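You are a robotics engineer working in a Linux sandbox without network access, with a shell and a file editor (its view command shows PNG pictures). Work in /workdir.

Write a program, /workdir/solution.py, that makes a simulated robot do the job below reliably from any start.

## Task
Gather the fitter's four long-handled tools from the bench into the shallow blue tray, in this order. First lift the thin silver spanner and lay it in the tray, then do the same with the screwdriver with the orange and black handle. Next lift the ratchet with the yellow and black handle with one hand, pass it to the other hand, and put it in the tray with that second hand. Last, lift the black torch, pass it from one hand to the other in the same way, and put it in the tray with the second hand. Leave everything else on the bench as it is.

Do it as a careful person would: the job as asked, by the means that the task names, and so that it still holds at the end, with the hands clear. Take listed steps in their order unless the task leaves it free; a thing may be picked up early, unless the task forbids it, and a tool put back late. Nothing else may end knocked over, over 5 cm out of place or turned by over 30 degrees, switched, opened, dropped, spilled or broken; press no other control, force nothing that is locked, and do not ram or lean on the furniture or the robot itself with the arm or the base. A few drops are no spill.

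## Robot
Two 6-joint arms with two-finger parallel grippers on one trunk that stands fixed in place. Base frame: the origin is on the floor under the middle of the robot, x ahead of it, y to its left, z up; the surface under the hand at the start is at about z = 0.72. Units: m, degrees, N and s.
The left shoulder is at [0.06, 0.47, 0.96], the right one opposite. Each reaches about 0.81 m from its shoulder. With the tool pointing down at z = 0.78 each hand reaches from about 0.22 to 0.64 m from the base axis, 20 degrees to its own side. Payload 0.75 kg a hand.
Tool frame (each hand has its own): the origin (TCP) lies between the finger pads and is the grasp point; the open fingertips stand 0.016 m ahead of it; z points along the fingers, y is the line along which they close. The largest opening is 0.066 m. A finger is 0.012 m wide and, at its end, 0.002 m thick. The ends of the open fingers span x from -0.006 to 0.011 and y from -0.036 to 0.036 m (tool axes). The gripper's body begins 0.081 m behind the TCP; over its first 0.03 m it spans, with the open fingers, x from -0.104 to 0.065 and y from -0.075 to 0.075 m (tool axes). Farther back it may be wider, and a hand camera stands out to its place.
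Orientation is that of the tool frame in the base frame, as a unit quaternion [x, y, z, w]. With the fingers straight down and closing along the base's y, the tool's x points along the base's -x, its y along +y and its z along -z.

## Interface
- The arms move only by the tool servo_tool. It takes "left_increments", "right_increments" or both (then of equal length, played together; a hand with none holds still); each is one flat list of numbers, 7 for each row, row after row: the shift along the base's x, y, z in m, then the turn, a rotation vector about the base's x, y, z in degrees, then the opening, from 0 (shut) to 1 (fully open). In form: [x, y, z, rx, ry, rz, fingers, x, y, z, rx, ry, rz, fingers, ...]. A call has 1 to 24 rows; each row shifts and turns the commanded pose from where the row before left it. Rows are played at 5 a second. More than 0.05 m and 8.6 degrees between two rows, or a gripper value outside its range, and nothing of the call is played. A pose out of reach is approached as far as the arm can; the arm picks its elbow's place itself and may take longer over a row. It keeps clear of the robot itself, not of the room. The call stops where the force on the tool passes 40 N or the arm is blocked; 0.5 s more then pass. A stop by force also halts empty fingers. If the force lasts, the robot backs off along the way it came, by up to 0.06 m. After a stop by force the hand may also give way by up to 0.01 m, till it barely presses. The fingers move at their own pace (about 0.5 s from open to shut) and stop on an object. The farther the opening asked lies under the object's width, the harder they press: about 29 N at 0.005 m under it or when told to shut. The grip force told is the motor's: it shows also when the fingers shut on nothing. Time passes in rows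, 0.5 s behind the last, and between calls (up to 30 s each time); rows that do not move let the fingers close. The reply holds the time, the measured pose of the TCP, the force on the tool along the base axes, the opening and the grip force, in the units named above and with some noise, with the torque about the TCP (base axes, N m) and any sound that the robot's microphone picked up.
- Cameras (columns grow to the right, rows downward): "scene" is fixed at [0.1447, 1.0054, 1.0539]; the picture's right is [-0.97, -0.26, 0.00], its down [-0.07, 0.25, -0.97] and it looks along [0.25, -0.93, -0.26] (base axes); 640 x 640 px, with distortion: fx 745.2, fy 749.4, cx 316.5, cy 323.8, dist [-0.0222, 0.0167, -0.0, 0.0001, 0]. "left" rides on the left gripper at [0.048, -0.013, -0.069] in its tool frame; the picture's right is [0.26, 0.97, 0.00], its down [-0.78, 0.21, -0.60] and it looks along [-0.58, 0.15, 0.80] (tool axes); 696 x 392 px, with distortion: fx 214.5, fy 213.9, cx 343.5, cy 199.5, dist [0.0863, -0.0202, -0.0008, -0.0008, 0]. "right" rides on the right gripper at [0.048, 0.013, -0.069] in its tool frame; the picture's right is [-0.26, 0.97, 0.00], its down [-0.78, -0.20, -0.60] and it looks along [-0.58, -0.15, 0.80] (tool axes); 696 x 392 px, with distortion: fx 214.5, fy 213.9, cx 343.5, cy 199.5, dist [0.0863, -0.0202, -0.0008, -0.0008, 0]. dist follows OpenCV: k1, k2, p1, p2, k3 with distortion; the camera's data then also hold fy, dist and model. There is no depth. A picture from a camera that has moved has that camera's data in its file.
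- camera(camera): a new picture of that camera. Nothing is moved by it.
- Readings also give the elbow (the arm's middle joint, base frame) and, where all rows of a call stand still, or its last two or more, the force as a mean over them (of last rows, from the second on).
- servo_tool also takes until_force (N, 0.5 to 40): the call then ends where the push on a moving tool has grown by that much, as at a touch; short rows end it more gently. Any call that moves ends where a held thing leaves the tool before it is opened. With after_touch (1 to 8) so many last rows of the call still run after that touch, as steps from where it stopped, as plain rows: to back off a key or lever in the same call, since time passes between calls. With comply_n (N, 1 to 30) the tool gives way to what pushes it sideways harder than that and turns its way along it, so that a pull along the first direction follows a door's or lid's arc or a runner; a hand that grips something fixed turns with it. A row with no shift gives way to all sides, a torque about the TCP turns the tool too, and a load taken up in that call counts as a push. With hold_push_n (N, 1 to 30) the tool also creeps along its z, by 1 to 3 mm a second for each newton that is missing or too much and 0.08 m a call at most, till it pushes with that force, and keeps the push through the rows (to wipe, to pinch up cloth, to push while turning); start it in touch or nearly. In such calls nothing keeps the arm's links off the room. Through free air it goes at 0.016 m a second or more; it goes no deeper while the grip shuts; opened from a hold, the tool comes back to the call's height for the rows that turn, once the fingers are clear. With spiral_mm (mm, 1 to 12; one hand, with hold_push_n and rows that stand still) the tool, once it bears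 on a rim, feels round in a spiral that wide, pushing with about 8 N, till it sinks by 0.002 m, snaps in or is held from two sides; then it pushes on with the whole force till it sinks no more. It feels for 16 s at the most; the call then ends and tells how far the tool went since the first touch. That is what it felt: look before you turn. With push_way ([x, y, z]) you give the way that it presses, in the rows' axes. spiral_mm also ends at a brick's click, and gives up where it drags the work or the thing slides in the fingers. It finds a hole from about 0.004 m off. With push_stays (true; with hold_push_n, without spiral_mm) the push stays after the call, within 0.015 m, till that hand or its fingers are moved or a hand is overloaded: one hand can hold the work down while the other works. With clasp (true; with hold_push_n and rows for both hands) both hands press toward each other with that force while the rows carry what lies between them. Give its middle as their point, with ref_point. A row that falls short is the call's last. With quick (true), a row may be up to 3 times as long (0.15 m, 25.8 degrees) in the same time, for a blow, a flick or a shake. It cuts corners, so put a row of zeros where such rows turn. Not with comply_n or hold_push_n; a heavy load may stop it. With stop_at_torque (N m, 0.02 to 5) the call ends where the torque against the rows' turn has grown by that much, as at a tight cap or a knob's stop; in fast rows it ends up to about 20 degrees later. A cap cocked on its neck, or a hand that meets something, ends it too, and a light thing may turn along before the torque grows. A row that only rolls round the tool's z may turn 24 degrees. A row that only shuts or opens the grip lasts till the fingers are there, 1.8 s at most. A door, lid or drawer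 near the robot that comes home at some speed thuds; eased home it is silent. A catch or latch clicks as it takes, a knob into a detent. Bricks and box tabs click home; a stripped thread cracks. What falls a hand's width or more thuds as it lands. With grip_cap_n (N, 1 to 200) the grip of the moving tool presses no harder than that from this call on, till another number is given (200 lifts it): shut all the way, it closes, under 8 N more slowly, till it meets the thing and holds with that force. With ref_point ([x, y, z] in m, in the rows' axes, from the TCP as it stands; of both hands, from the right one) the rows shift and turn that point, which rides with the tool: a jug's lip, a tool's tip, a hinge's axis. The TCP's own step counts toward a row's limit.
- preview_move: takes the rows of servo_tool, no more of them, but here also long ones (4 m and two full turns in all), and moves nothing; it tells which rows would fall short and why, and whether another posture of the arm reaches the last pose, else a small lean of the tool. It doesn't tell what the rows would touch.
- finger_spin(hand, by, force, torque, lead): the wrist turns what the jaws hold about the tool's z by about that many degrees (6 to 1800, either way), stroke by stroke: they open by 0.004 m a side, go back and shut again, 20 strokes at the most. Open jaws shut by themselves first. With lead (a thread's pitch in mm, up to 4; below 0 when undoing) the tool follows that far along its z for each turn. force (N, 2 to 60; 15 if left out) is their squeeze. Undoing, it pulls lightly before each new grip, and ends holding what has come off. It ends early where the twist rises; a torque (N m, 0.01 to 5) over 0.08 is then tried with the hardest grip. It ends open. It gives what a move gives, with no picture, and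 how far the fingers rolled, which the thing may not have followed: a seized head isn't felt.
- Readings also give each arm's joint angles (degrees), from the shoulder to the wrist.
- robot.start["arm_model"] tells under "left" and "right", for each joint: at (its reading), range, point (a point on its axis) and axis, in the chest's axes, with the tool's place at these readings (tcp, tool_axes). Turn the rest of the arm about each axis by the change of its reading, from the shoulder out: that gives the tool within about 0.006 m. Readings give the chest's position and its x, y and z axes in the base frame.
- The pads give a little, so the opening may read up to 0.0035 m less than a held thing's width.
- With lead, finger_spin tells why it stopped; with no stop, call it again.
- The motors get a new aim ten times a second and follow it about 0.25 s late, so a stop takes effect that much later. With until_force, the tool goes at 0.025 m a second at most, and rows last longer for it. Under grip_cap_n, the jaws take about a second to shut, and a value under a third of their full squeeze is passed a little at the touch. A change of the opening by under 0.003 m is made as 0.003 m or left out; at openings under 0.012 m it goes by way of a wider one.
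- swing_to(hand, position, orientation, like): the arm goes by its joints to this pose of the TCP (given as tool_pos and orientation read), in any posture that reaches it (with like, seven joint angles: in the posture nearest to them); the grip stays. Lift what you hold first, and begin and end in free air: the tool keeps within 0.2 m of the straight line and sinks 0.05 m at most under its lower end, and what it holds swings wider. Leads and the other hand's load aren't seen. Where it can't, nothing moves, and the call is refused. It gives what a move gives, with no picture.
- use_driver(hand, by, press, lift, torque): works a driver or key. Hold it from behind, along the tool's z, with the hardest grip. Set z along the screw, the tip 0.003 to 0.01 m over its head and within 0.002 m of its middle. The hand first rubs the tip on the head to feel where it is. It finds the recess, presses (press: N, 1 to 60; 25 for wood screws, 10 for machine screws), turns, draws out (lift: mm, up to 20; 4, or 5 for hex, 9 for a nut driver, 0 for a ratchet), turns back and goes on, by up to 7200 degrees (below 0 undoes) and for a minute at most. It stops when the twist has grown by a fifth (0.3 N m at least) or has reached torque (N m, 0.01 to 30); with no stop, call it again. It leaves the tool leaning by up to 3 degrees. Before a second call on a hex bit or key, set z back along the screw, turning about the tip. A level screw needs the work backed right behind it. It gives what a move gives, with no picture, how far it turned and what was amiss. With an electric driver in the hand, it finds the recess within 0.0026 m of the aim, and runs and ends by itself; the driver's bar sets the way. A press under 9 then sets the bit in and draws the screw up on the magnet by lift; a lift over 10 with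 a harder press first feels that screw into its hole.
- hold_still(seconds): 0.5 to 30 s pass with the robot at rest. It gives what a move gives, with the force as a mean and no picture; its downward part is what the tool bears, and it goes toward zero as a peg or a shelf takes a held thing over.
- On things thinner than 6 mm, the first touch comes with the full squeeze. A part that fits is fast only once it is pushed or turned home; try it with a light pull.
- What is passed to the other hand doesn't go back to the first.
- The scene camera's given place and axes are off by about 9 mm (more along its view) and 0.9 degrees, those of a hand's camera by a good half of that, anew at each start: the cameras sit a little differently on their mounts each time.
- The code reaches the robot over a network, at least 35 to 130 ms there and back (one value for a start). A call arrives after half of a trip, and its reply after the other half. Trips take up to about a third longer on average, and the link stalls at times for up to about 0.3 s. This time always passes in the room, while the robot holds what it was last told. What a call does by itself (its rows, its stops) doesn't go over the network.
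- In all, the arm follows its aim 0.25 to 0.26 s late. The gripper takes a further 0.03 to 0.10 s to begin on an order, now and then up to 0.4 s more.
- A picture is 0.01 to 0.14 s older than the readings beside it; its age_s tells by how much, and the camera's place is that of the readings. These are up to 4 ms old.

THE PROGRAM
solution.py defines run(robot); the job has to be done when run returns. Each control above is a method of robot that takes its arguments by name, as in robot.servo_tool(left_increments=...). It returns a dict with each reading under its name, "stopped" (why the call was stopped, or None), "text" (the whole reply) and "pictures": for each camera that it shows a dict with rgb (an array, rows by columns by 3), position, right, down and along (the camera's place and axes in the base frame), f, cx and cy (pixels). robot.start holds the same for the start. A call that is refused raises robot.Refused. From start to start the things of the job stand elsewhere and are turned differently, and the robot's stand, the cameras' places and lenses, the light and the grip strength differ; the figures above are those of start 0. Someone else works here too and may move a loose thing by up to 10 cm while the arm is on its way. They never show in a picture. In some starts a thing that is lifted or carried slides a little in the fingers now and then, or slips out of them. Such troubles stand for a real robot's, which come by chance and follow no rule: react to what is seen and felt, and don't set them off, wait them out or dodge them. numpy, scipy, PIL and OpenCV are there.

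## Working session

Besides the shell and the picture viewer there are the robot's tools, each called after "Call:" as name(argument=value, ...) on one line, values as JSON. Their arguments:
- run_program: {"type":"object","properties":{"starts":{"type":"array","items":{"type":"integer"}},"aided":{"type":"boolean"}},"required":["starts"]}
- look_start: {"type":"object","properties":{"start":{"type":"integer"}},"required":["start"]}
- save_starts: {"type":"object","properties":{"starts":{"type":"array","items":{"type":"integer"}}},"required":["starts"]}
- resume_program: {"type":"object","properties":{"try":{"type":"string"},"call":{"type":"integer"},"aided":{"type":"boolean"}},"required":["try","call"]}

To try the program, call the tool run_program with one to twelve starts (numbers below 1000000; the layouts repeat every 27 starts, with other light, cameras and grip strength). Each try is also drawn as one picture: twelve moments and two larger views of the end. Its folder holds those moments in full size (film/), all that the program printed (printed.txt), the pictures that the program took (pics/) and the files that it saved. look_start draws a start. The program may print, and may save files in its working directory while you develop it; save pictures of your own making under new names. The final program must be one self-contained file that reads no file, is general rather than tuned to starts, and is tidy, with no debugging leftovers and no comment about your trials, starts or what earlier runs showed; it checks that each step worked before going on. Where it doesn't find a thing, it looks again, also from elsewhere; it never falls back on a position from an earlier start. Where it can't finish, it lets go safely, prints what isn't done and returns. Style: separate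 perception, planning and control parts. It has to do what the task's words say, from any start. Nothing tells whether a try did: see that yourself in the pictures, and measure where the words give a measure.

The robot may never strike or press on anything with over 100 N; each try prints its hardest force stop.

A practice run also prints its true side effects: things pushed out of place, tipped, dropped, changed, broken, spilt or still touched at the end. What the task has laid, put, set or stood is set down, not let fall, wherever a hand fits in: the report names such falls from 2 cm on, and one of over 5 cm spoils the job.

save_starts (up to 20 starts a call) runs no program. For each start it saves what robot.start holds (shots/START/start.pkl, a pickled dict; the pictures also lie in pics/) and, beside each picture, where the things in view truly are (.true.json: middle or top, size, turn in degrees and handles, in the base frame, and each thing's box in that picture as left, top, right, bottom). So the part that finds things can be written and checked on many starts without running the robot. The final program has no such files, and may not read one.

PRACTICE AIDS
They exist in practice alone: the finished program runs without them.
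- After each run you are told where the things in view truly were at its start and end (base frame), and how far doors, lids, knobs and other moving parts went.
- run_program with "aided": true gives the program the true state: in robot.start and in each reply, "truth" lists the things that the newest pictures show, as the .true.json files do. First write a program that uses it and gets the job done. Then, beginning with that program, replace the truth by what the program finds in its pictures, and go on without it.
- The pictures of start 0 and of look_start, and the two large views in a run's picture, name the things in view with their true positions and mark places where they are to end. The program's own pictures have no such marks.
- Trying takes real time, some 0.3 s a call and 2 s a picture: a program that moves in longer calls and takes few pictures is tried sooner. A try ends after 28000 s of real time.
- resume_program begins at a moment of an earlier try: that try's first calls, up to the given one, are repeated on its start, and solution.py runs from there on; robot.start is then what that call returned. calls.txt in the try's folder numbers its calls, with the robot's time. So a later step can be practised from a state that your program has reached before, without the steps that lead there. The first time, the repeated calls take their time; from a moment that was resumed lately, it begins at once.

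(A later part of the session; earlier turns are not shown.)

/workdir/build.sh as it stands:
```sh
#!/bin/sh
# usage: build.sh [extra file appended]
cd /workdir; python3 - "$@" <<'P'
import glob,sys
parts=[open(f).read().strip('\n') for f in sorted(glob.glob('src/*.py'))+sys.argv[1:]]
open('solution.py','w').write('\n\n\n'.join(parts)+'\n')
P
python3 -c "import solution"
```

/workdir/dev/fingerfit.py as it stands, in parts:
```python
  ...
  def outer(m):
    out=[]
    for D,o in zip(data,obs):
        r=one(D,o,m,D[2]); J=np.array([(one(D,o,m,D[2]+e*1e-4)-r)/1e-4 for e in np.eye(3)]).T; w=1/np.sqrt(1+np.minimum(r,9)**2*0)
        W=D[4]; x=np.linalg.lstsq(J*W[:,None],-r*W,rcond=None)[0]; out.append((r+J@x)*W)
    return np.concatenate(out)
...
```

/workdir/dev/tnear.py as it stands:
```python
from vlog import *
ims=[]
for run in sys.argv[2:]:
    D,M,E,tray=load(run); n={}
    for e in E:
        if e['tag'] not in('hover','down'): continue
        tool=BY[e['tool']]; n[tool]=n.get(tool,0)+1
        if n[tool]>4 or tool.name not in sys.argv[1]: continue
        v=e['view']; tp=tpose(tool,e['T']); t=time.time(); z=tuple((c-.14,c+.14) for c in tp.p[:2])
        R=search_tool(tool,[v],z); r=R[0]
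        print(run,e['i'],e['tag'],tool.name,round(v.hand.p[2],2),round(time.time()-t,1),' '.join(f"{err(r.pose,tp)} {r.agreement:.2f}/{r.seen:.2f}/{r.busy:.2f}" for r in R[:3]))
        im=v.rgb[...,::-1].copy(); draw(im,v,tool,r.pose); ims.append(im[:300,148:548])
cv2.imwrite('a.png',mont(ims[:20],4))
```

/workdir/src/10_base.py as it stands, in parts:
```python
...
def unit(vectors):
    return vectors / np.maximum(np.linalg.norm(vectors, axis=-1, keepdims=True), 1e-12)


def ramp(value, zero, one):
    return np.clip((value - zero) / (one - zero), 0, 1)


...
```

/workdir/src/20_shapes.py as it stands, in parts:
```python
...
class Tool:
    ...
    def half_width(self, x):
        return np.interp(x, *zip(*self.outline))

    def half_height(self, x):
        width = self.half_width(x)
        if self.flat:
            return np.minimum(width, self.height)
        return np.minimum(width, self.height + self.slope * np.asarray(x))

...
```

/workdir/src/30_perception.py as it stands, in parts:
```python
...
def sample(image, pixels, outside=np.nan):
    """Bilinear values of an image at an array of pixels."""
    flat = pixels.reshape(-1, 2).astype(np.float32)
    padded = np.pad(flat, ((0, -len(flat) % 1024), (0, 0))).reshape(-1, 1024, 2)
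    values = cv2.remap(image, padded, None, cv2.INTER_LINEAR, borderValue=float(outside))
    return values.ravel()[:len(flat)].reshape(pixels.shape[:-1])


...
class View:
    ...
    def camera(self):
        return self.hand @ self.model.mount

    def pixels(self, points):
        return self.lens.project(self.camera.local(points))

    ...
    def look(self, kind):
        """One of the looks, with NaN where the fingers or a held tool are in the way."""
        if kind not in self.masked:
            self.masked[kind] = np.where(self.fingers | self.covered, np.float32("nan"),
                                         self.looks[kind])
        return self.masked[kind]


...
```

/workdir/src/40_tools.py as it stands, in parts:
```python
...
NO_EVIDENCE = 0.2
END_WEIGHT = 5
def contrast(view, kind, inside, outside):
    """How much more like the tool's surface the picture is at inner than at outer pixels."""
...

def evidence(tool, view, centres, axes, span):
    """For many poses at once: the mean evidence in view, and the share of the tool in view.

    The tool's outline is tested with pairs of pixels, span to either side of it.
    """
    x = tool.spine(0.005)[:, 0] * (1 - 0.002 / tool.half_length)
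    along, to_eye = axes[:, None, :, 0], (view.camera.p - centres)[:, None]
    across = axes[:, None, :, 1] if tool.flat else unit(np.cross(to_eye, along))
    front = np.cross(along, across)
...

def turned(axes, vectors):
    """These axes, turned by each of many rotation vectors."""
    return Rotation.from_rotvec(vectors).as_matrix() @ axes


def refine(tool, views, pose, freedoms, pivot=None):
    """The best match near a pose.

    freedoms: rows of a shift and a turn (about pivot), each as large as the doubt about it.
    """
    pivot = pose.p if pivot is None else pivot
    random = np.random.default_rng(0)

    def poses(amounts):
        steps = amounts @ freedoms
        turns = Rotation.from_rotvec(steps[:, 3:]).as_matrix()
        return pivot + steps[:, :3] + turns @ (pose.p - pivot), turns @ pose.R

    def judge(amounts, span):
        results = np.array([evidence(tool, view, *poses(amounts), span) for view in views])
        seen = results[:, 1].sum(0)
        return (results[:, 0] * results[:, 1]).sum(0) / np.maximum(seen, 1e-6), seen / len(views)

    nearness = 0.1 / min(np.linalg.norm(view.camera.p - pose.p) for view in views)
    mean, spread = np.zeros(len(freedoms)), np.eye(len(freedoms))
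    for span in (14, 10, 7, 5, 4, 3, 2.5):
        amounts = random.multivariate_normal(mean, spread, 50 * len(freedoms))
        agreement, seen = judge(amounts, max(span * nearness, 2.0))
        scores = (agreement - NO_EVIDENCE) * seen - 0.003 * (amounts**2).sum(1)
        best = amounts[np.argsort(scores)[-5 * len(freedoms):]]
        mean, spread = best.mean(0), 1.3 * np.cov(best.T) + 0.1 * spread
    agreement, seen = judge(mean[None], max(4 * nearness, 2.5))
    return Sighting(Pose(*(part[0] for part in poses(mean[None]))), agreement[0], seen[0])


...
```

View /workdir/dev/a.png

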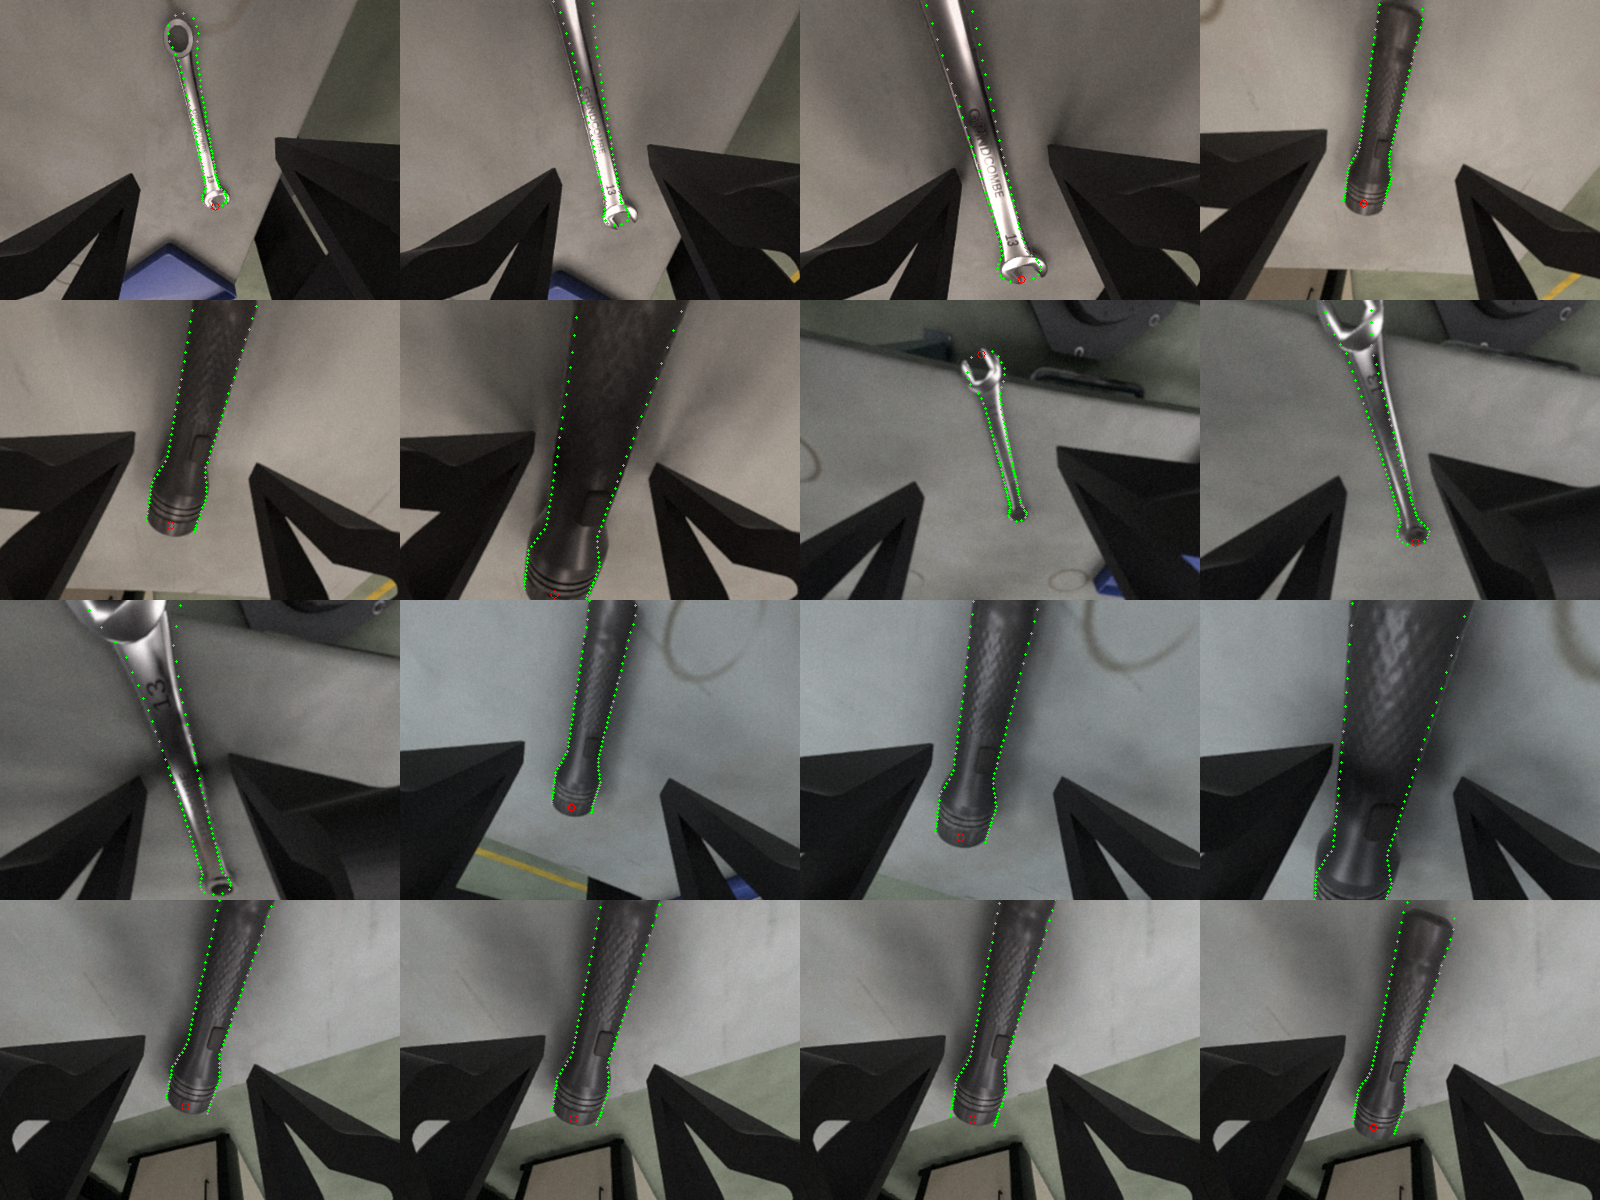

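```bash
cd /workdir; python3 - <<'E'
p='/workdir/src/40_tools.py'; s=open(p).read()
a=s.index('def evidence('); b=s.index('def turned(')
s=s[:a]+'''def silhouette(tool, x, eye, centres, axes):
    """For many poses: the tool's two sides at each x as seen from the eye, and their normals.

    Also gives the surface's nearest and farthest line.
    """
    along, to_eye = axes[:, None, :, 0], (eye - centres)[:, None]
    across = axes[:, None, :, 1] if tool.flat else unit(np.cross(to_eye, along))
    front = np.cross(along, across)
    front = front * np.sign((to_eye * front).sum(-1, keepdims=True))
    spine = centres[:, None] + x[:, None] * along
    width = tool.half_width(x)[:, None]
    taper = (tool.half_width(x + 0.0005) - tool.half_width(x - 0.0005))[:, None] / 0.001
    facing = (width + taper * ((eye - spine) * along).sum(-1, keepdims=True)) / (
        to_eye * front).sum(-1, keepdims=True) * (not tool.flat)
    facing = np.clip(facing, -0.95, 0.95)
    radial = facing * front + np.multiply.outer([1, -1], np.sqrt(1 - facing**2) * across)
    depth = front * tool.half_height(x)[:, None]
    return (spine + width * radial, unit(radial - taper * along),
            np.array([spine + depth, spine - depth * (not tool.flat)]))


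def evidence(tool, view, centres, axes, span):
    """For many poses: the mean evidence in view, and the share of the tool that is in view.

    The tool's outline is tested with pairs of pixels, span to either side of it.
    """
    x = tool.spine(0.005)[:, 0] * (1 - 0.001 / tool.half_length)
    sides, normals, faces = silhouette(tool, x, view.camera.p, centres, axes)
    sides, beside, faces = view.pixels(np.array([sides, sides + 0.001 * normals, faces]))
    outward = unit(beside - sides)
    half = np.linalg.norm(sides[0] - sides[1], axis=-1, keepdims=True) / 2
    inside, outside = sides - outward * np.minimum(span, half), sides + outward * span
    values = []
    for start, end, kind in tool.bands:
        own = (x >= start) & (x < end)
        values += list(contrast(view, kind, inside[:, :, own], outside[:, :, own]))
        surface = sample(view.look(kind), faces[0][:, own])
        values += [surface - 0.3] if kind in ("steel", "dark") else [surface] * 3
    for last, kind in ((np.s_[:4], tool.bands[0][2]), (np.s_[:-5:-1], tool.bands[-1][2])):
        rim = np.concatenate(faces[:, :, last], 1)
        onward = unit(rim[:, :1] - rim[:, 3:4])
        tip = np.take_along_axis(rim, (rim * onward).sum(-1, keepdims=True).argmax(1)[:, None], 1)
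        values += [contrast(view, kind, tip - span * onward, tip + span * onward)] * END_WEIGHT
    values = np.concatenate(values, 1)
    seen = np.isfinite(values).mean(1)
    return np.nan_to_num(values).mean(1) / np.maximum(seen, 1e-6), seen


'''+s[s.index('def refine('):]
s=s.replace("scores = (agreement - NO_EVIDENCE) * seen - 0.003 * (amounts**2).sum(1)","scores = agreement * ramp(seen, 0, 0.4) + 0.05 * seen - 0.003 * (amounts**2).sum(1)")
open(p,'w').write(s)
E
./build.sh; cd dev; python3 tnear.py torch,spanner,ratchet,screwdriver 009_start0 009_start13 010_start7 | cut -c1-130;  python3 tnear.py ratchet,screwdriver 009_start0 009_start13 010_start7 >/dev/null
```

```text
009_start0 14 hover spanner 0.85 0.3 (0,-2,-3) 0.69/1.00/0.00 (0,-3,177) 0.68/1.00/0.00 (113,-65,124) 0.40/0.89/0.25
009_start0 15 hover spanner 0.79 0.3 (-2,-2,176) 0.70/0.82/0.01 (-3,-2,-4) 0.69/0.81/0.00 (153,37,-180) 0.60/0.37/0.37
009_start0 16 down spanner 0.74 0.3 (-2,-4,-2) 0.68/0.79/0.03 (-4,-4,178) 0.69/0.78/0.07 (97,45,171) 0.61/0.17/0.25
009_start0 23 hover screwdriver 0.84 0.3 (-5,-1,-1) 0.53/1.00/0.05 (-106,-4,-177) 0.47/0.77/0.21 (-16,9,173) 0.24/1.00/0.13
009_start0 24 hover screwdriver 0.8 0.3 (-4,-1,-1) 0.53/1.00/0.02 (-106,-6,-173) 0.50/0.66/0.14 (-52,-82,-115) 0.45/0.49/0.25
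009_start0 25 down screwdriver 0.74 0.3 (-4,-1,-0) 0.53/1.00/0.04 (-108,-6,-173) 0.54/0.62/0.16 (-33,61,48) 0.46/0.30/0.28
009_start0 36 hover ratchet 0.84 0.3 (1,2,0) 0.69/1.00/0.14 (-94,-4,-176) 0.47/0.75/0.20 (27,-82,-71) 0.45/0.35/0.22
009_start0 37 hover ratchet 0.79 0.3 (-5,10,-2) 0.45/0.41/0.24 (-92,-26,-156) 0.35/0.23/0.23 (-44,-82,-110) 0.36/0.29/0.39
009_start0 38 hover ratchet 0.79 0.3 (0,-0,0) 0.66/0.90/0.20 (-91,-15,-169) 0.56/0.51/0.38 (-81,-41,-153) 0.43/0.51/0.34
009_start0 39 hover ratchet 0.78 0.3 (3,-0,0) 0.62/1.00/0.17 (-92,-7,-176) 0.57/0.61/0.39 (-25,60,47) 0.35/0.41/0.22
009_start0 63 hover torch 0.85 0.2 (-2,-4,0) 0.60/0.94/0.11 (6,-15,178) 0.33/0.99/0.33 (89,127,16) 0.00/0.15/0.07
009_start0 64 hover torch 0.8 0.2 (6,-3,1) 0.60/0.84/0.10 (16,-12,-179) 0.39/0.88/0.34 (81,126,163) -0.03/0.17/0.00
009_start0 65 down torch 0.74 0.2 (22,-3,1) 0.50/0.90/0.27 (36,-12,-179) 0.51/0.91/0.53 (50,128,-33) -0.04/0.11/0.00
009_start13 14 hover spanner 0.85 0.3 (-4,0,176) 0.60/1.00/0.15 (-6,2,-1) 0.55/1.00/0.13 (55,-40,-114) 0.59/1.00/0.41
009_start13 15 hover spanner 0.79 0.3 (-6,3,180) 0.63/0.91/0.03 (-5,3,-0) 0.62/0.91/0.02 (49,-45,-118) 0.33/0.78/0.13
009_start13 16 down spanner 0.74 0.3 (-2,1,177) 0.58/0.84/0.03 (-4,2,-2) 0.57/0.86/0.04 (53,-3,-5) 0.57/0.57/0.21
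009_start13 23 hover screwdriver 0.84 0.3 (-3,7,1) 0.55/1.00/0.11 (-105,3,-177) 0.46/0.70/0.22 (-33,-58,-50) 0.29/0.44/0.25
009_start13 24 hover screwdriver 0.79 0.3 (-3,5,-2) 0.51/0.99/0.10 (-106,3,-177) 0.59/0.52/0.20 (-19,0,-170) 0.26/0.89/0.21
009_start13 25 down screwdriver 0.74 0.3 (-108,3,-178) 0.60/0.47/0.21 (-3,7,-1) 0.40/0.90/0.20 (-13,-38,-39) 0.36/0.38/0.34
009_start13 32 hover ratchet 0.84 0.3 (2,4,1) 0.69/1.00/0.08 (-92,-2,-175) 0.46/0.75/0.27 (-5,3,-176) 0.32/1.00/0.18
009_start13 33 hover ratchet 0.79 0.3 (3,4,1) 0.66/1.00/0.12 (-91,-2,-176) 0.56/0.64/0.27 (-12,-45,-36) 0.38/0.41/0.16
009_start13 34 down ratchet 0.74 0.3 (4,5,2) 0.56/1.00/0.28 (-95,-1,-176) 0.58/0.57/0.38 (-12,-44,-36) 0.44/0.34/0.23
009_start13 41 hover ratchet 0.85 0.3 (3,3,1) 0.67/1.00/0.20 (-4,2,-178) 0.35/1.00/0.20 (-91,-3,-175) 0.44/0.74/0.32
009_start13 54 hover torch 0.85 0.2 (-2,-9,2) 0.55/0.91/0.23 (6,3,-175) 0.34/1.00/0.27 (73,117,-142) 0.04/0.15/0.00
009_start13 55 hover torch 0.8 0.2 (4,-9,2) 0.52/0.86/0.27 (67,-116,-136) 0.00/0.06/0.00 (15,2,-180) 0.32/0.93/0.35
009_start13 56 down torch 0.74 0.2 (40,0,-178) 0.44/0.96/0.40 (66,1,-3) 0.29/1.00/0.44 (57,1,-3) 0.29/0.99/0.47
010_start7 14 hover ratchet 0.81 0.3 (4,6,-0) 0.67/0.61/0.10 (-1,6,-179) 0.37/0.64/0.04 (-70,-42,-147) 0.63/0.25/0.13
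010_start7 15 hover ratchet 0.81 0.3 (5,6,1) 0.73/0.61/0.09 (-0,5,-178) 0.37/0.64/0.05 (-70,-42,-147) 0.64/0.25/0.13
010_start7 19 hover ratchet 0.81 0.3 (4,7,1) 0.73/0.61/0.08 (-1,6,-179) 0.38/0.60/0.06 (-69,-43,-145) 0.62/0.25/0.10
010_start7 20 hover ratchet 0.81 0.3 (4,7,1) 0.73/0.66/0.08 (-1,6,-179) 0.37/0.68/0.05 (-75,-35,-152) 0.60/0.28/0.22
010_start7 50 hover screwdriver 0.82 0.3 (5,4,-3) 0.55/1.00/0.06 (-98,3,-178) 0.47/0.70/0.17 (-28,-60,-52) 0.30/0.39/0.20
010_start7 51 hover screwdriver 0.82 0.3 (5,4,-2) 0.54/1.00/0.05 (-99,3,-177) 0.48/0.67/0.15 (-30,-61,-54) 0.29/0.40/0.19
010_start7 55 hover screwdriver 0.81 0.2 (6,5,-1) 0.54/1.00/0.04 (-97,1,-176) 0.48/0.69/0.19 (-2,-35,-32) 0.33/0.38/0.20
010_start7 56 hover screwdriver 0.81 0.2 (7,5,-1) 0.53/1.00/0.03 (-97,2,-176) 0.52/0.64/0.13 (-16,-51,-42) 0.33/0.40/0.15
010_start7 77 hover torch 0.83 0.2 (5,0,-0) 0.46/0.84/0.18 (15,-8,-179) 0.37/0.88/0.25 (-79,25,148) 0.18/0.39/0.22
010_start7 78 hover torch 0.81 0.2 (14,1,1) 0.47/0.87/0.20 (15,-8,-179) 0.36/0.87/0.31 (173,-7,-59) 0.38/0.72/0.32
010_start7 82 hover torch 0.82 0.2 (14,2,1) 0.46/0.90/0.19 (10,-10,178) 0.36/0.87/0.41 (179,1,116) 0.33/0.77/0.46
010_start7 83 hover torch 0.81 0.2 (4,1,0) 0.42/0.99/0.28 (156,-8,-57) 0.39/0.75/0.34 (157,-9,133) 0.33/0.79/0.39
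```

View /workdir/dev/a.png

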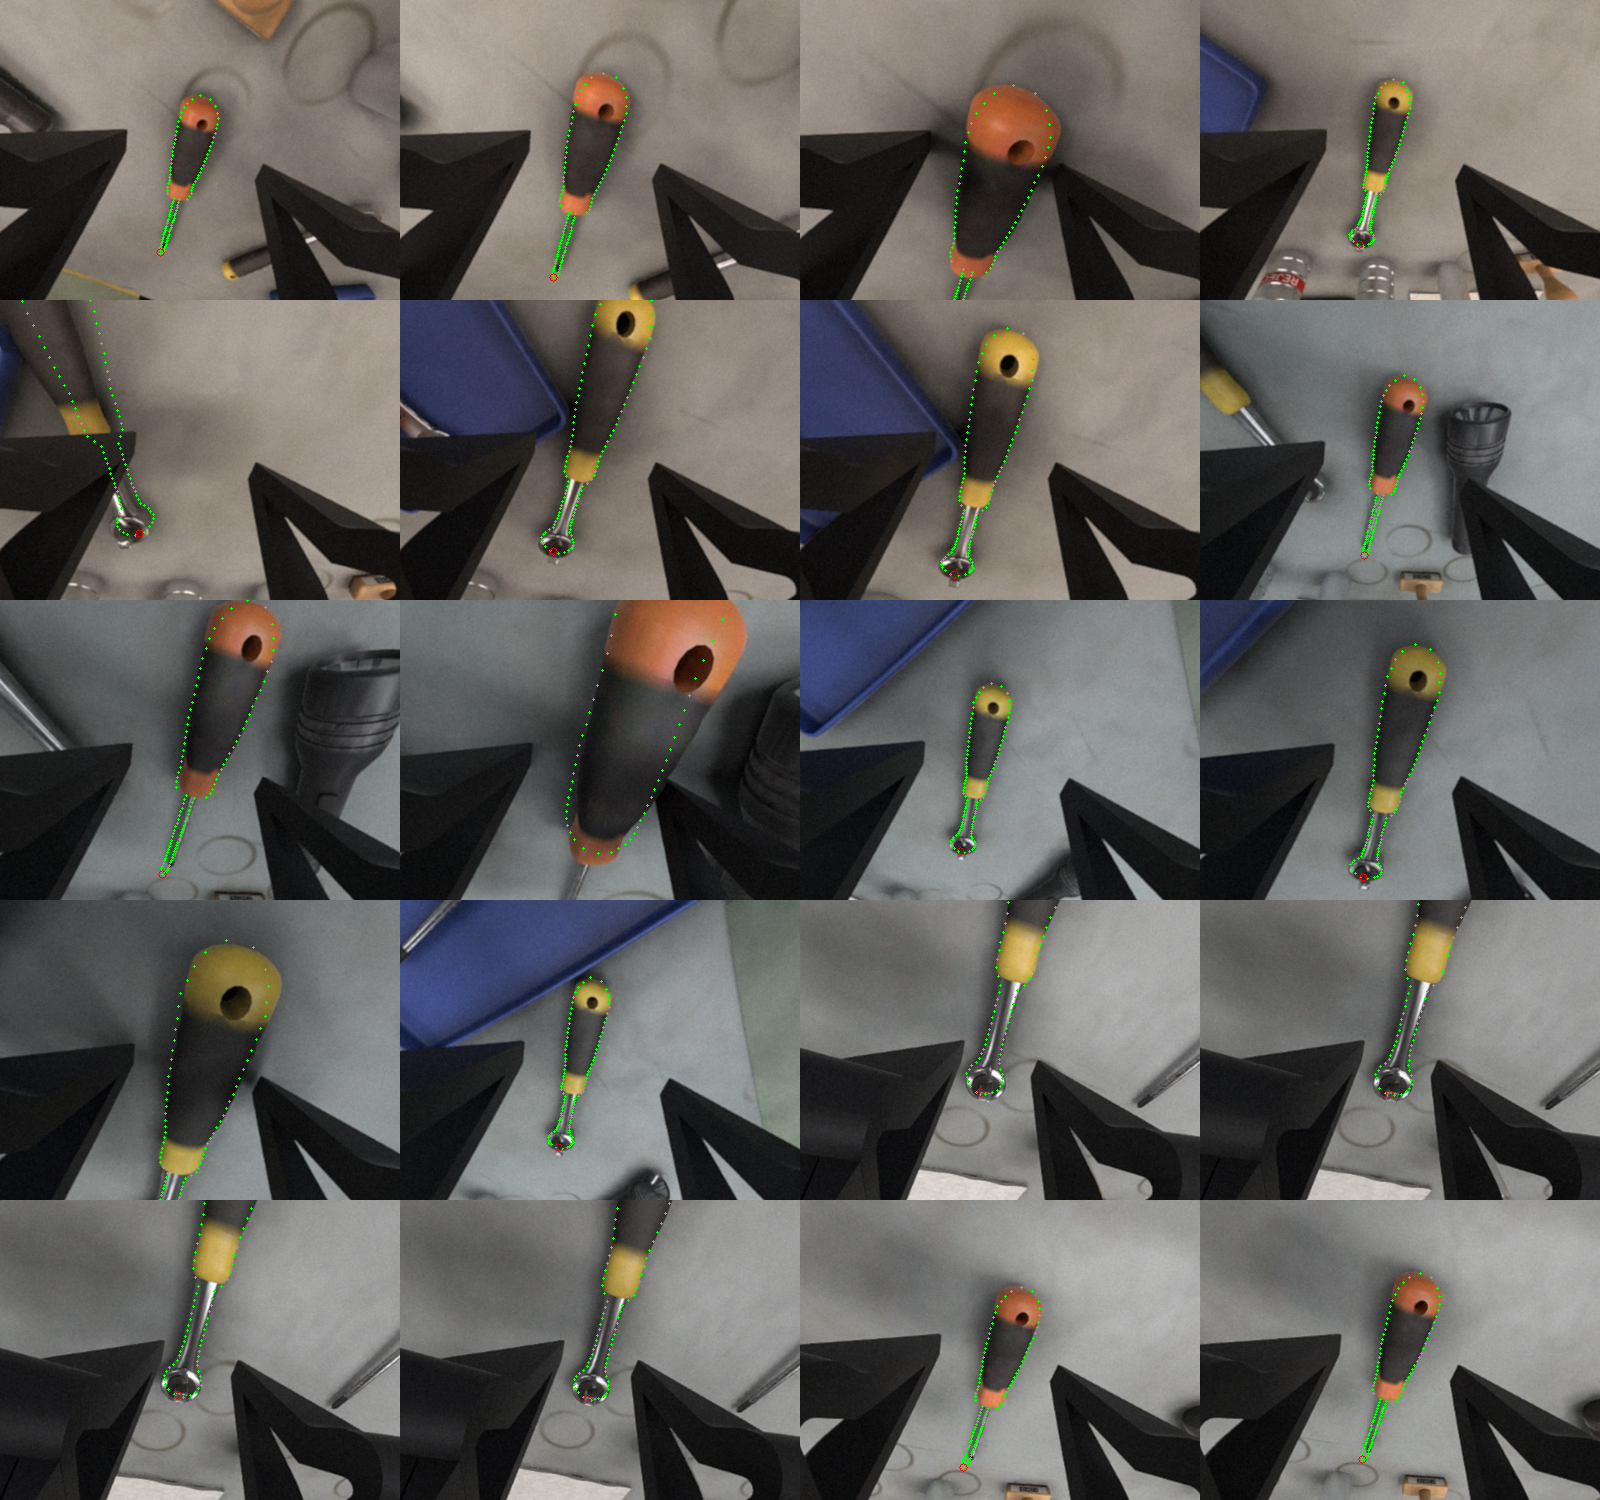

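```bash
cd /workdir; ls; wc -l src/*.py; cat build.sh; cat src/10_base.py src/20_shapes.py
```

```text
build.sh
dev
pics
runs
shots
solution.py
src
start0
  151 src/10_base.py
  126 src/20_shapes.py
  391 src/30_perception.py
  155 src/40_tools.py
  310 src/50_planning.py
   94 src/60_control.py
  170 src/70_job.py
 1397 total
#!/bin/sh
# usage: build.sh [extra file appended]
cd /workdir; python3 - "$@" <<'P'
import glob,sys
parts=[open(f).read().strip('\n') for f in sorted(glob.glob('src/*.py'))+sys.argv[1:]]
open('solution.py','w').write('\n\n\n'.join(parts)+'\n')
P
python3 -c "import solution"
"""Gather the spanner, screwdriver, ratchet and torch into the blue tray.

The arms' readings are off by constant joint offsets, so the program first calibrates both
arms and their cameras against the fingertips and the tray.  It then fetches the tools one
by one, looking again before every grasp, pass and set-down and checking each afterwards.

Parts: geometry, known shapes, perception, planning, control, the job.
Lengths are in metres and angles in radians; poses are in the base frame unless named otherwise.
"""
import itertools
from dataclasses import dataclass, field
from functools import cached_property, lru_cache

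import cv2
import numpy as np
from scipy import ndimage, optimize
from scipy.spatial.transform import Rotation


# ======================================================================================
# Geometry
# ======================================================================================

DEG = np.pi / 180
UP = np.array([0.0, 0.0, 1.0])
HANDS = ("left", "right")
SIDE = {"left": 1, "right": -1}
OTHER = {"left": "right", "right": "left"}
DOWNWARD = np.diag([-1.0, 1.0, -1.0])


def rot_x(angle):
    c, s = np.cos(angle), np.sin(angle)
    return np.array([[1, 0, 0], [0, c, -s], [0, s, c]])


def rot_y(angle):
    c, s = np.cos(angle), np.sin(angle)
    return np.array([[c, 0, s], [0, 1, 0], [-s, 0, c]])


def rot_z(angle):
    c, s = np.cos(angle), np.sin(angle)
    return np.array([[c, -s, 0], [s, c, 0], [0, 0, 1]])


def rotation(vector):
    return cv2.Rodrigues(np.array(vector, float))[0]


def rotation_vector(matrix):
    skew = (matrix - matrix.T)[[2, 0, 1], [1, 2, 0]] / 2
    sine = np.linalg.norm(skew)
    return skew * np.arctan2(sine, (np.trace(matrix) - 1) / 2) / max(sine, 1e-12)


def quaternion_matrix(quaternion):
    x, y, z, w = np.array(quaternion) / np.linalg.norm(quaternion)
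    cross = np.array([[0, -z, y], [z, 0, -x], [-y, x, 0]])
    return np.eye(3) + 2 * w * cross + 2 * cross @ cross


def unit(vectors):
    return vectors / np.maximum(np.linalg.norm(vectors, axis=-1, keepdims=True), 1e-12)


def ramp(value, zero, one):
    return np.clip((value - zero) / (one - zero), 0, 1)


def lattice(*axes):
    return np.stack(np.meshgrid(*axes, indexing="ij"), -1)


class Pose:
    """A rigid placement: position p and axes R (as columns)."""

    def __init__(self, p=(0, 0, 0), R=None):
        self.p = np.array(p, float)
        self.R = np.eye(3) if R is None else np.array(R, float)

    def __matmul__(self, other):
        return Pose(self.p + self.R @ other.p, self.R @ other.R)

    def inv(self):
        return Pose(-self.R.T @ self.p, self.R.T)

    def apply(self, points):
        return np.asarray(points) @ self.R.T + self.p

    def local(self, points):
        return (np.asarray(points) - self.p) @ self.R

    def shifted(self, shift):
        return Pose(self.p + shift, self.R)

    def nudged(self, step):
        """Shifted by step[:3] and turned in place by the rotation vector step[3:]."""
        return Pose(self.p + step[:3], rotation(step[3:]) @ self.R)

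    def step_to(self, other):
        return np.r_[other.p - self.p, rotation_vector(other.R @ self.R.T)]

    def gap(self, other):
        """Distance and angle to another pose."""
        step = self.step_to(other)
        return np.linalg.norm(step[:3]), np.linalg.norm(step[3:])

    @property
    def yaw(self):
        return np.arctan2(self.R[1, 0], self.R[0, 0])


SHOULDER = {hand: np.array([0.06, 0.47 * SIDE[hand], 0.96]) for hand in HANDS}
UPPER_ARM, FOREARM, WRIST_TO_TCP, ELBOW_CRANK = 0.3059, 0.300, 0.1997, 11.31 * DEG
FLANGE = np.array([[0.0, 0, 1], [0, 1, 0], [-1, 0, 0]])
JOINT_RANGE = np.array([[-175, 175], [-104, 70], [11, 178], [-175, 175], [0, 126],
                        [-175, 175]]) * DEG


def joints_of(hand, reading):
    """The six moving joints of a reading, with the same senses for both arms."""
    joints = np.array(reading[hand + "_joint angles"])[[0, 1, 3, 4, 5, 6]] * DEG
    return joints * [-1, 1, 1, -1, 1, -1] if hand == "left" else joints


def forward(hand, q):
    waist = rot_z(q[0])
    elbow = SHOULDER[hand] + waist @ rot_y(q[1] + ELBOW_CRANK)[:, 2] * UPPER_ARM
    forearm = waist @ rot_y(q[1] + q[2] - np.pi / 2)
    axes = forearm @ rot_x(q[3]) @ rot_y(q[4]) @ rot_x(q[5]) @ FLANGE
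    return Pose(elbow + forearm[:, 0] * FOREARM + axes[:, 2] * WRIST_TO_TCP, axes)


def stretch(hand, pose):
    """Distance from the shoulder to the wrist."""
    return np.linalg.norm(pose.p - pose.R[:, 2] * WRIST_TO_TCP - SHOULDER[hand])


def inverse(hand, pose):
    """Joints for a pose, elbow up; for a pose out of reach, those of the nearest one."""
    wrist = pose.p - pose.R[:, 2] * WRIST_TO_TCP - SHOULDER[hand]
    d = np.clip(np.linalg.norm(wrist), 0.05, UPPER_ARM + FOREARM - 1e-4)
    rise = np.arccos((UPPER_ARM**2 + d * d - FOREARM**2) / (2 * UPPER_ARM * d))
    bend = np.arccos((d * d - UPPER_ARM**2 - FOREARM**2) / (2 * UPPER_ARM * FOREARM))
    waist = np.arctan2(wrist[1], wrist[0])
    shoulder = np.arctan2(np.hypot(wrist[0], wrist[1]), wrist[2]) - rise - ELBOW_CRANK
    elbow = bend + ELBOW_CRANK
    m = (rot_z(waist) @ rot_y(shoulder + elbow - np.pi / 2)).T @ pose.R @ FLANGE.T
    return np.array([waist, shoulder, elbow, np.arctan2(m[1, 0], -m[2, 0]),
                     np.arccos(np.clip(m[0, 0], -1, 1)), np.arctan2(m[0, 1], m[0, 2])])
# ======================================================================================
# Known shapes
# ======================================================================================

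BENCH = 0.72
WORK_ZONE = ((0.14, 0.72), (-0.68, 0.82))
TRAY_HALF = np.array([0.13, 0.075])
TRAY_RIM, TRAY_FLOOR, TRAY_WALL, TRAY_CORNER = 0.022, 0.002, 0.003, 0.008
FULL_OPENING = 0.066
FINGERTIP = 0.016
HAND_BOXES = np.array([[[-0.028, -0.075, -0.125], [0.028, 0.075, -0.081]],
                       [[-0.104, -0.03, -0.135], [0.0, 0.03, -0.081]],
                       [[0.0, -0.03, -0.11], [0.065, 0.03, -0.062]],
                       [[-0.04, -0.04, -0.24], [0.04, 0.04, -0.11]]])
HAND_CORNERS = np.concatenate([lattice(*box.T).reshape(-1, 3) for box in HAND_BOXES])
TRUNK = np.r_[lattice([0.09], np.arange(-0.6, 0.61, 0.06), [0.76], [0.1]).reshape(-1, 4),
              lattice([0.06], [-0.47, 0.47], [0.86, 0.94, 1.02], [0.095]).reshape(-1, 4)]


@dataclass(frozen=True)
class Tool:
    """A long thing.  Its frame: x along it towards the working end, z up when it lies."""
    name: str
    outline: tuple      # (x, half width) along it
    bands: tuple        # (from x, to x, look)
    height: float       # of its axis above what it lies on, at x = 0
    slope: float        # of its axis when it lies
    balance: float      # x at which one hand alone holds it best
    pass_grips: tuple   # x of the giving and of the taking hand; empty if it can't be passed
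    must_pass: bool = False
    flat: bool = False

    def half_width(self, x):
        return np.interp(x, *zip(*self.outline))

    def half_height(self, x):
        width = self.half_width(x)
        if self.flat:
            return np.minimum(width, self.height)
        return np.minimum(width, self.height + self.slope * np.asarray(x))

    @property
    def half_length(self):
        return self.outline[-1][0]

    def lying(self, x, y, yaw, support=BENCH):
        return Pose([x, y, support + self.height], rot_z(yaw) @ rot_y(-self.slope))

    def spine(self, spacing=0.01):
        """Points along the axis, in the tool's frame."""
        x = np.linspace(-1, 1, int(2 * self.half_length / spacing) + 1) * self.half_length
        return np.c_[x, 0 * x, 0 * x]

    def balls(self, pose):
        """Its bulk at a pose, as rows of x, y, z and radius."""
        spine = self.spine()
        return np.c_[pose.apply(spine), self.half_height(spine[:, 0])]


SPANNER = Tool(
    "spanner",
    outline=((-0.087, 0.003), (-0.083, 0.009), (-0.076, 0.011), (-0.069, 0.009),
             (-0.062, 0.0066), (0.0, 0.006), (0.045, 0.0066), (0.06, 0.008), (0.066, 0.012),
             (0.074, 0.0146), (0.082, 0.013), (0.087, 0.008)),
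    bands=((-0.087, -0.03, "steel"), (-0.03, 0.03, "steel"), (0.03, 0.087, "steel")),
    height=0.004, slope=0.0, balance=0.003, pass_grips=(), flat=True)
SCREWDRIVER = Tool(
    "screwdriver",
    outline=((-0.102, 0.004), (-0.097, 0.011), (-0.088, 0.0155), (-0.078, 0.0165),
             (-0.05, 0.016), (-0.03, 0.014), (-0.02, 0.0128), (-0.005, 0.013), (0.001, 0.011),
             (0.002, 0.003), (0.095, 0.003), (0.102, 0.001)),
    bands=((-0.102, -0.086, "orange"), (-0.086, -0.022, "dark"), (-0.022, 0.001, "orange"),
           (0.002, 0.102, "steel")),
    height=0.0155, slope=0.0, balance=-0.04, pass_grips=(-0.07, -0.027))
RATCHET = Tool(
    "ratchet",
    outline=((-0.0995, 0.004), (-0.094, 0.011), (-0.083, 0.0148), (-0.05, 0.0142),
             (-0.035, 0.0133), (-0.017, 0.011), (0.005, 0.0113), (0.01, 0.009), (0.011, 0.0055),
             (0.05, 0.006), (0.068, 0.008), (0.075, 0.013), (0.084, 0.016), (0.094, 0.012),
             (0.0995, 0.004)),
    bands=((-0.0995, -0.08, "yellow"), (-0.08, -0.015, "dark"), (-0.015, 0.01, "yellow"),
           (0.011, 0.0995, "steel")),
    height=0.012, slope=0.0, balance=-0.005, pass_grips=(-0.045, -0.002), must_pass=True)
TORCH = Tool(
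    "torch",
    outline=((-0.0835, 0.013), (-0.08, 0.0142), (0.02, 0.0142), (0.043, 0.022),
             (0.0835, 0.022)),
    bands=((-0.0835, -0.03, "dark"), (-0.03, 0.025, "dark"), (0.025, 0.0835, "dark")),
    height=0.0193, slope=0.06, balance=-0.005, pass_grips=(0.003, -0.04), must_pass=True)
TOOLS = (SPANNER, SCREWDRIVER, RATCHET, TORCH)


def finger_planes(opening, side, margin):
    """Normals and offsets of the half-spaces that enclose one finger, in the hand's frame."""
    inner = opening / 2
    planes = np.array([
        (0, -side, 0, -inner), (0, side, 0, inner + 0.03), (0, 0, 1, FINGERTIP),
        (0, 0, -1, 0.09), (1, 0, 0, 0.033), (-1, 0, 0, 0.029),
        (1, 0, 0.42, 0.0075 + 0.42 * FINGERTIP), (-1, 0, 0.42, 0.003 + 0.42 * FINGERTIP),
        (0, side, 0.45, inner + 0.002 + 0.45 * FINGERTIP)])
    return planes[:, :3], planes[:, 3] + margin


def fingertip_edges(opening, side):
    """The three outline edges of a fingertip that its hand's camera sees, as rows of points."""
    inner = side * (opening / 2 + 0.0005)
    back = np.linspace(0.002, 0.016, 8)[:, None]
    near, far = np.array([0.0078, inner, FINGERTIP]), np.array([-0.003, inner, FINGERTIP])
    return (near + [0, side * 0.001, 0] + back * [0.21, side * 0.44, -1],
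            near + (far - near) * np.linspace(0.2, 0.8, 8)[:, None],
            far + back * [-0.19, 0, -1])


def tray_distance(points, inset=0.0):
    """Signed distance of points (in the tray's frame) from its outline; inside is negative."""
    beyond = np.abs(points[..., :2]) - (TRAY_HALF - inset - TRAY_CORNER)
    return (np.linalg.norm(np.maximum(beyond, 0), axis=-1) + np.minimum(beyond.max(-1), 0)
            - TRAY_CORNER)


def tray_balls(tray):
    """The tray's rim, as rows of x, y, z and radius."""
    x, y = TRAY_HALF - TRAY_WALL / 2
    rim = np.r_[lattice(np.linspace(-x, x, 27), [-y, y], [TRAY_RIM - 0.003]).reshape(-1, 3),
                lattice([-x, x], np.linspace(-y, y, 16), [TRAY_RIM - 0.003]).reshape(-1, 3)]
    return np.c_[tray.apply(rim), np.full(len(rim), 0.003)]
```

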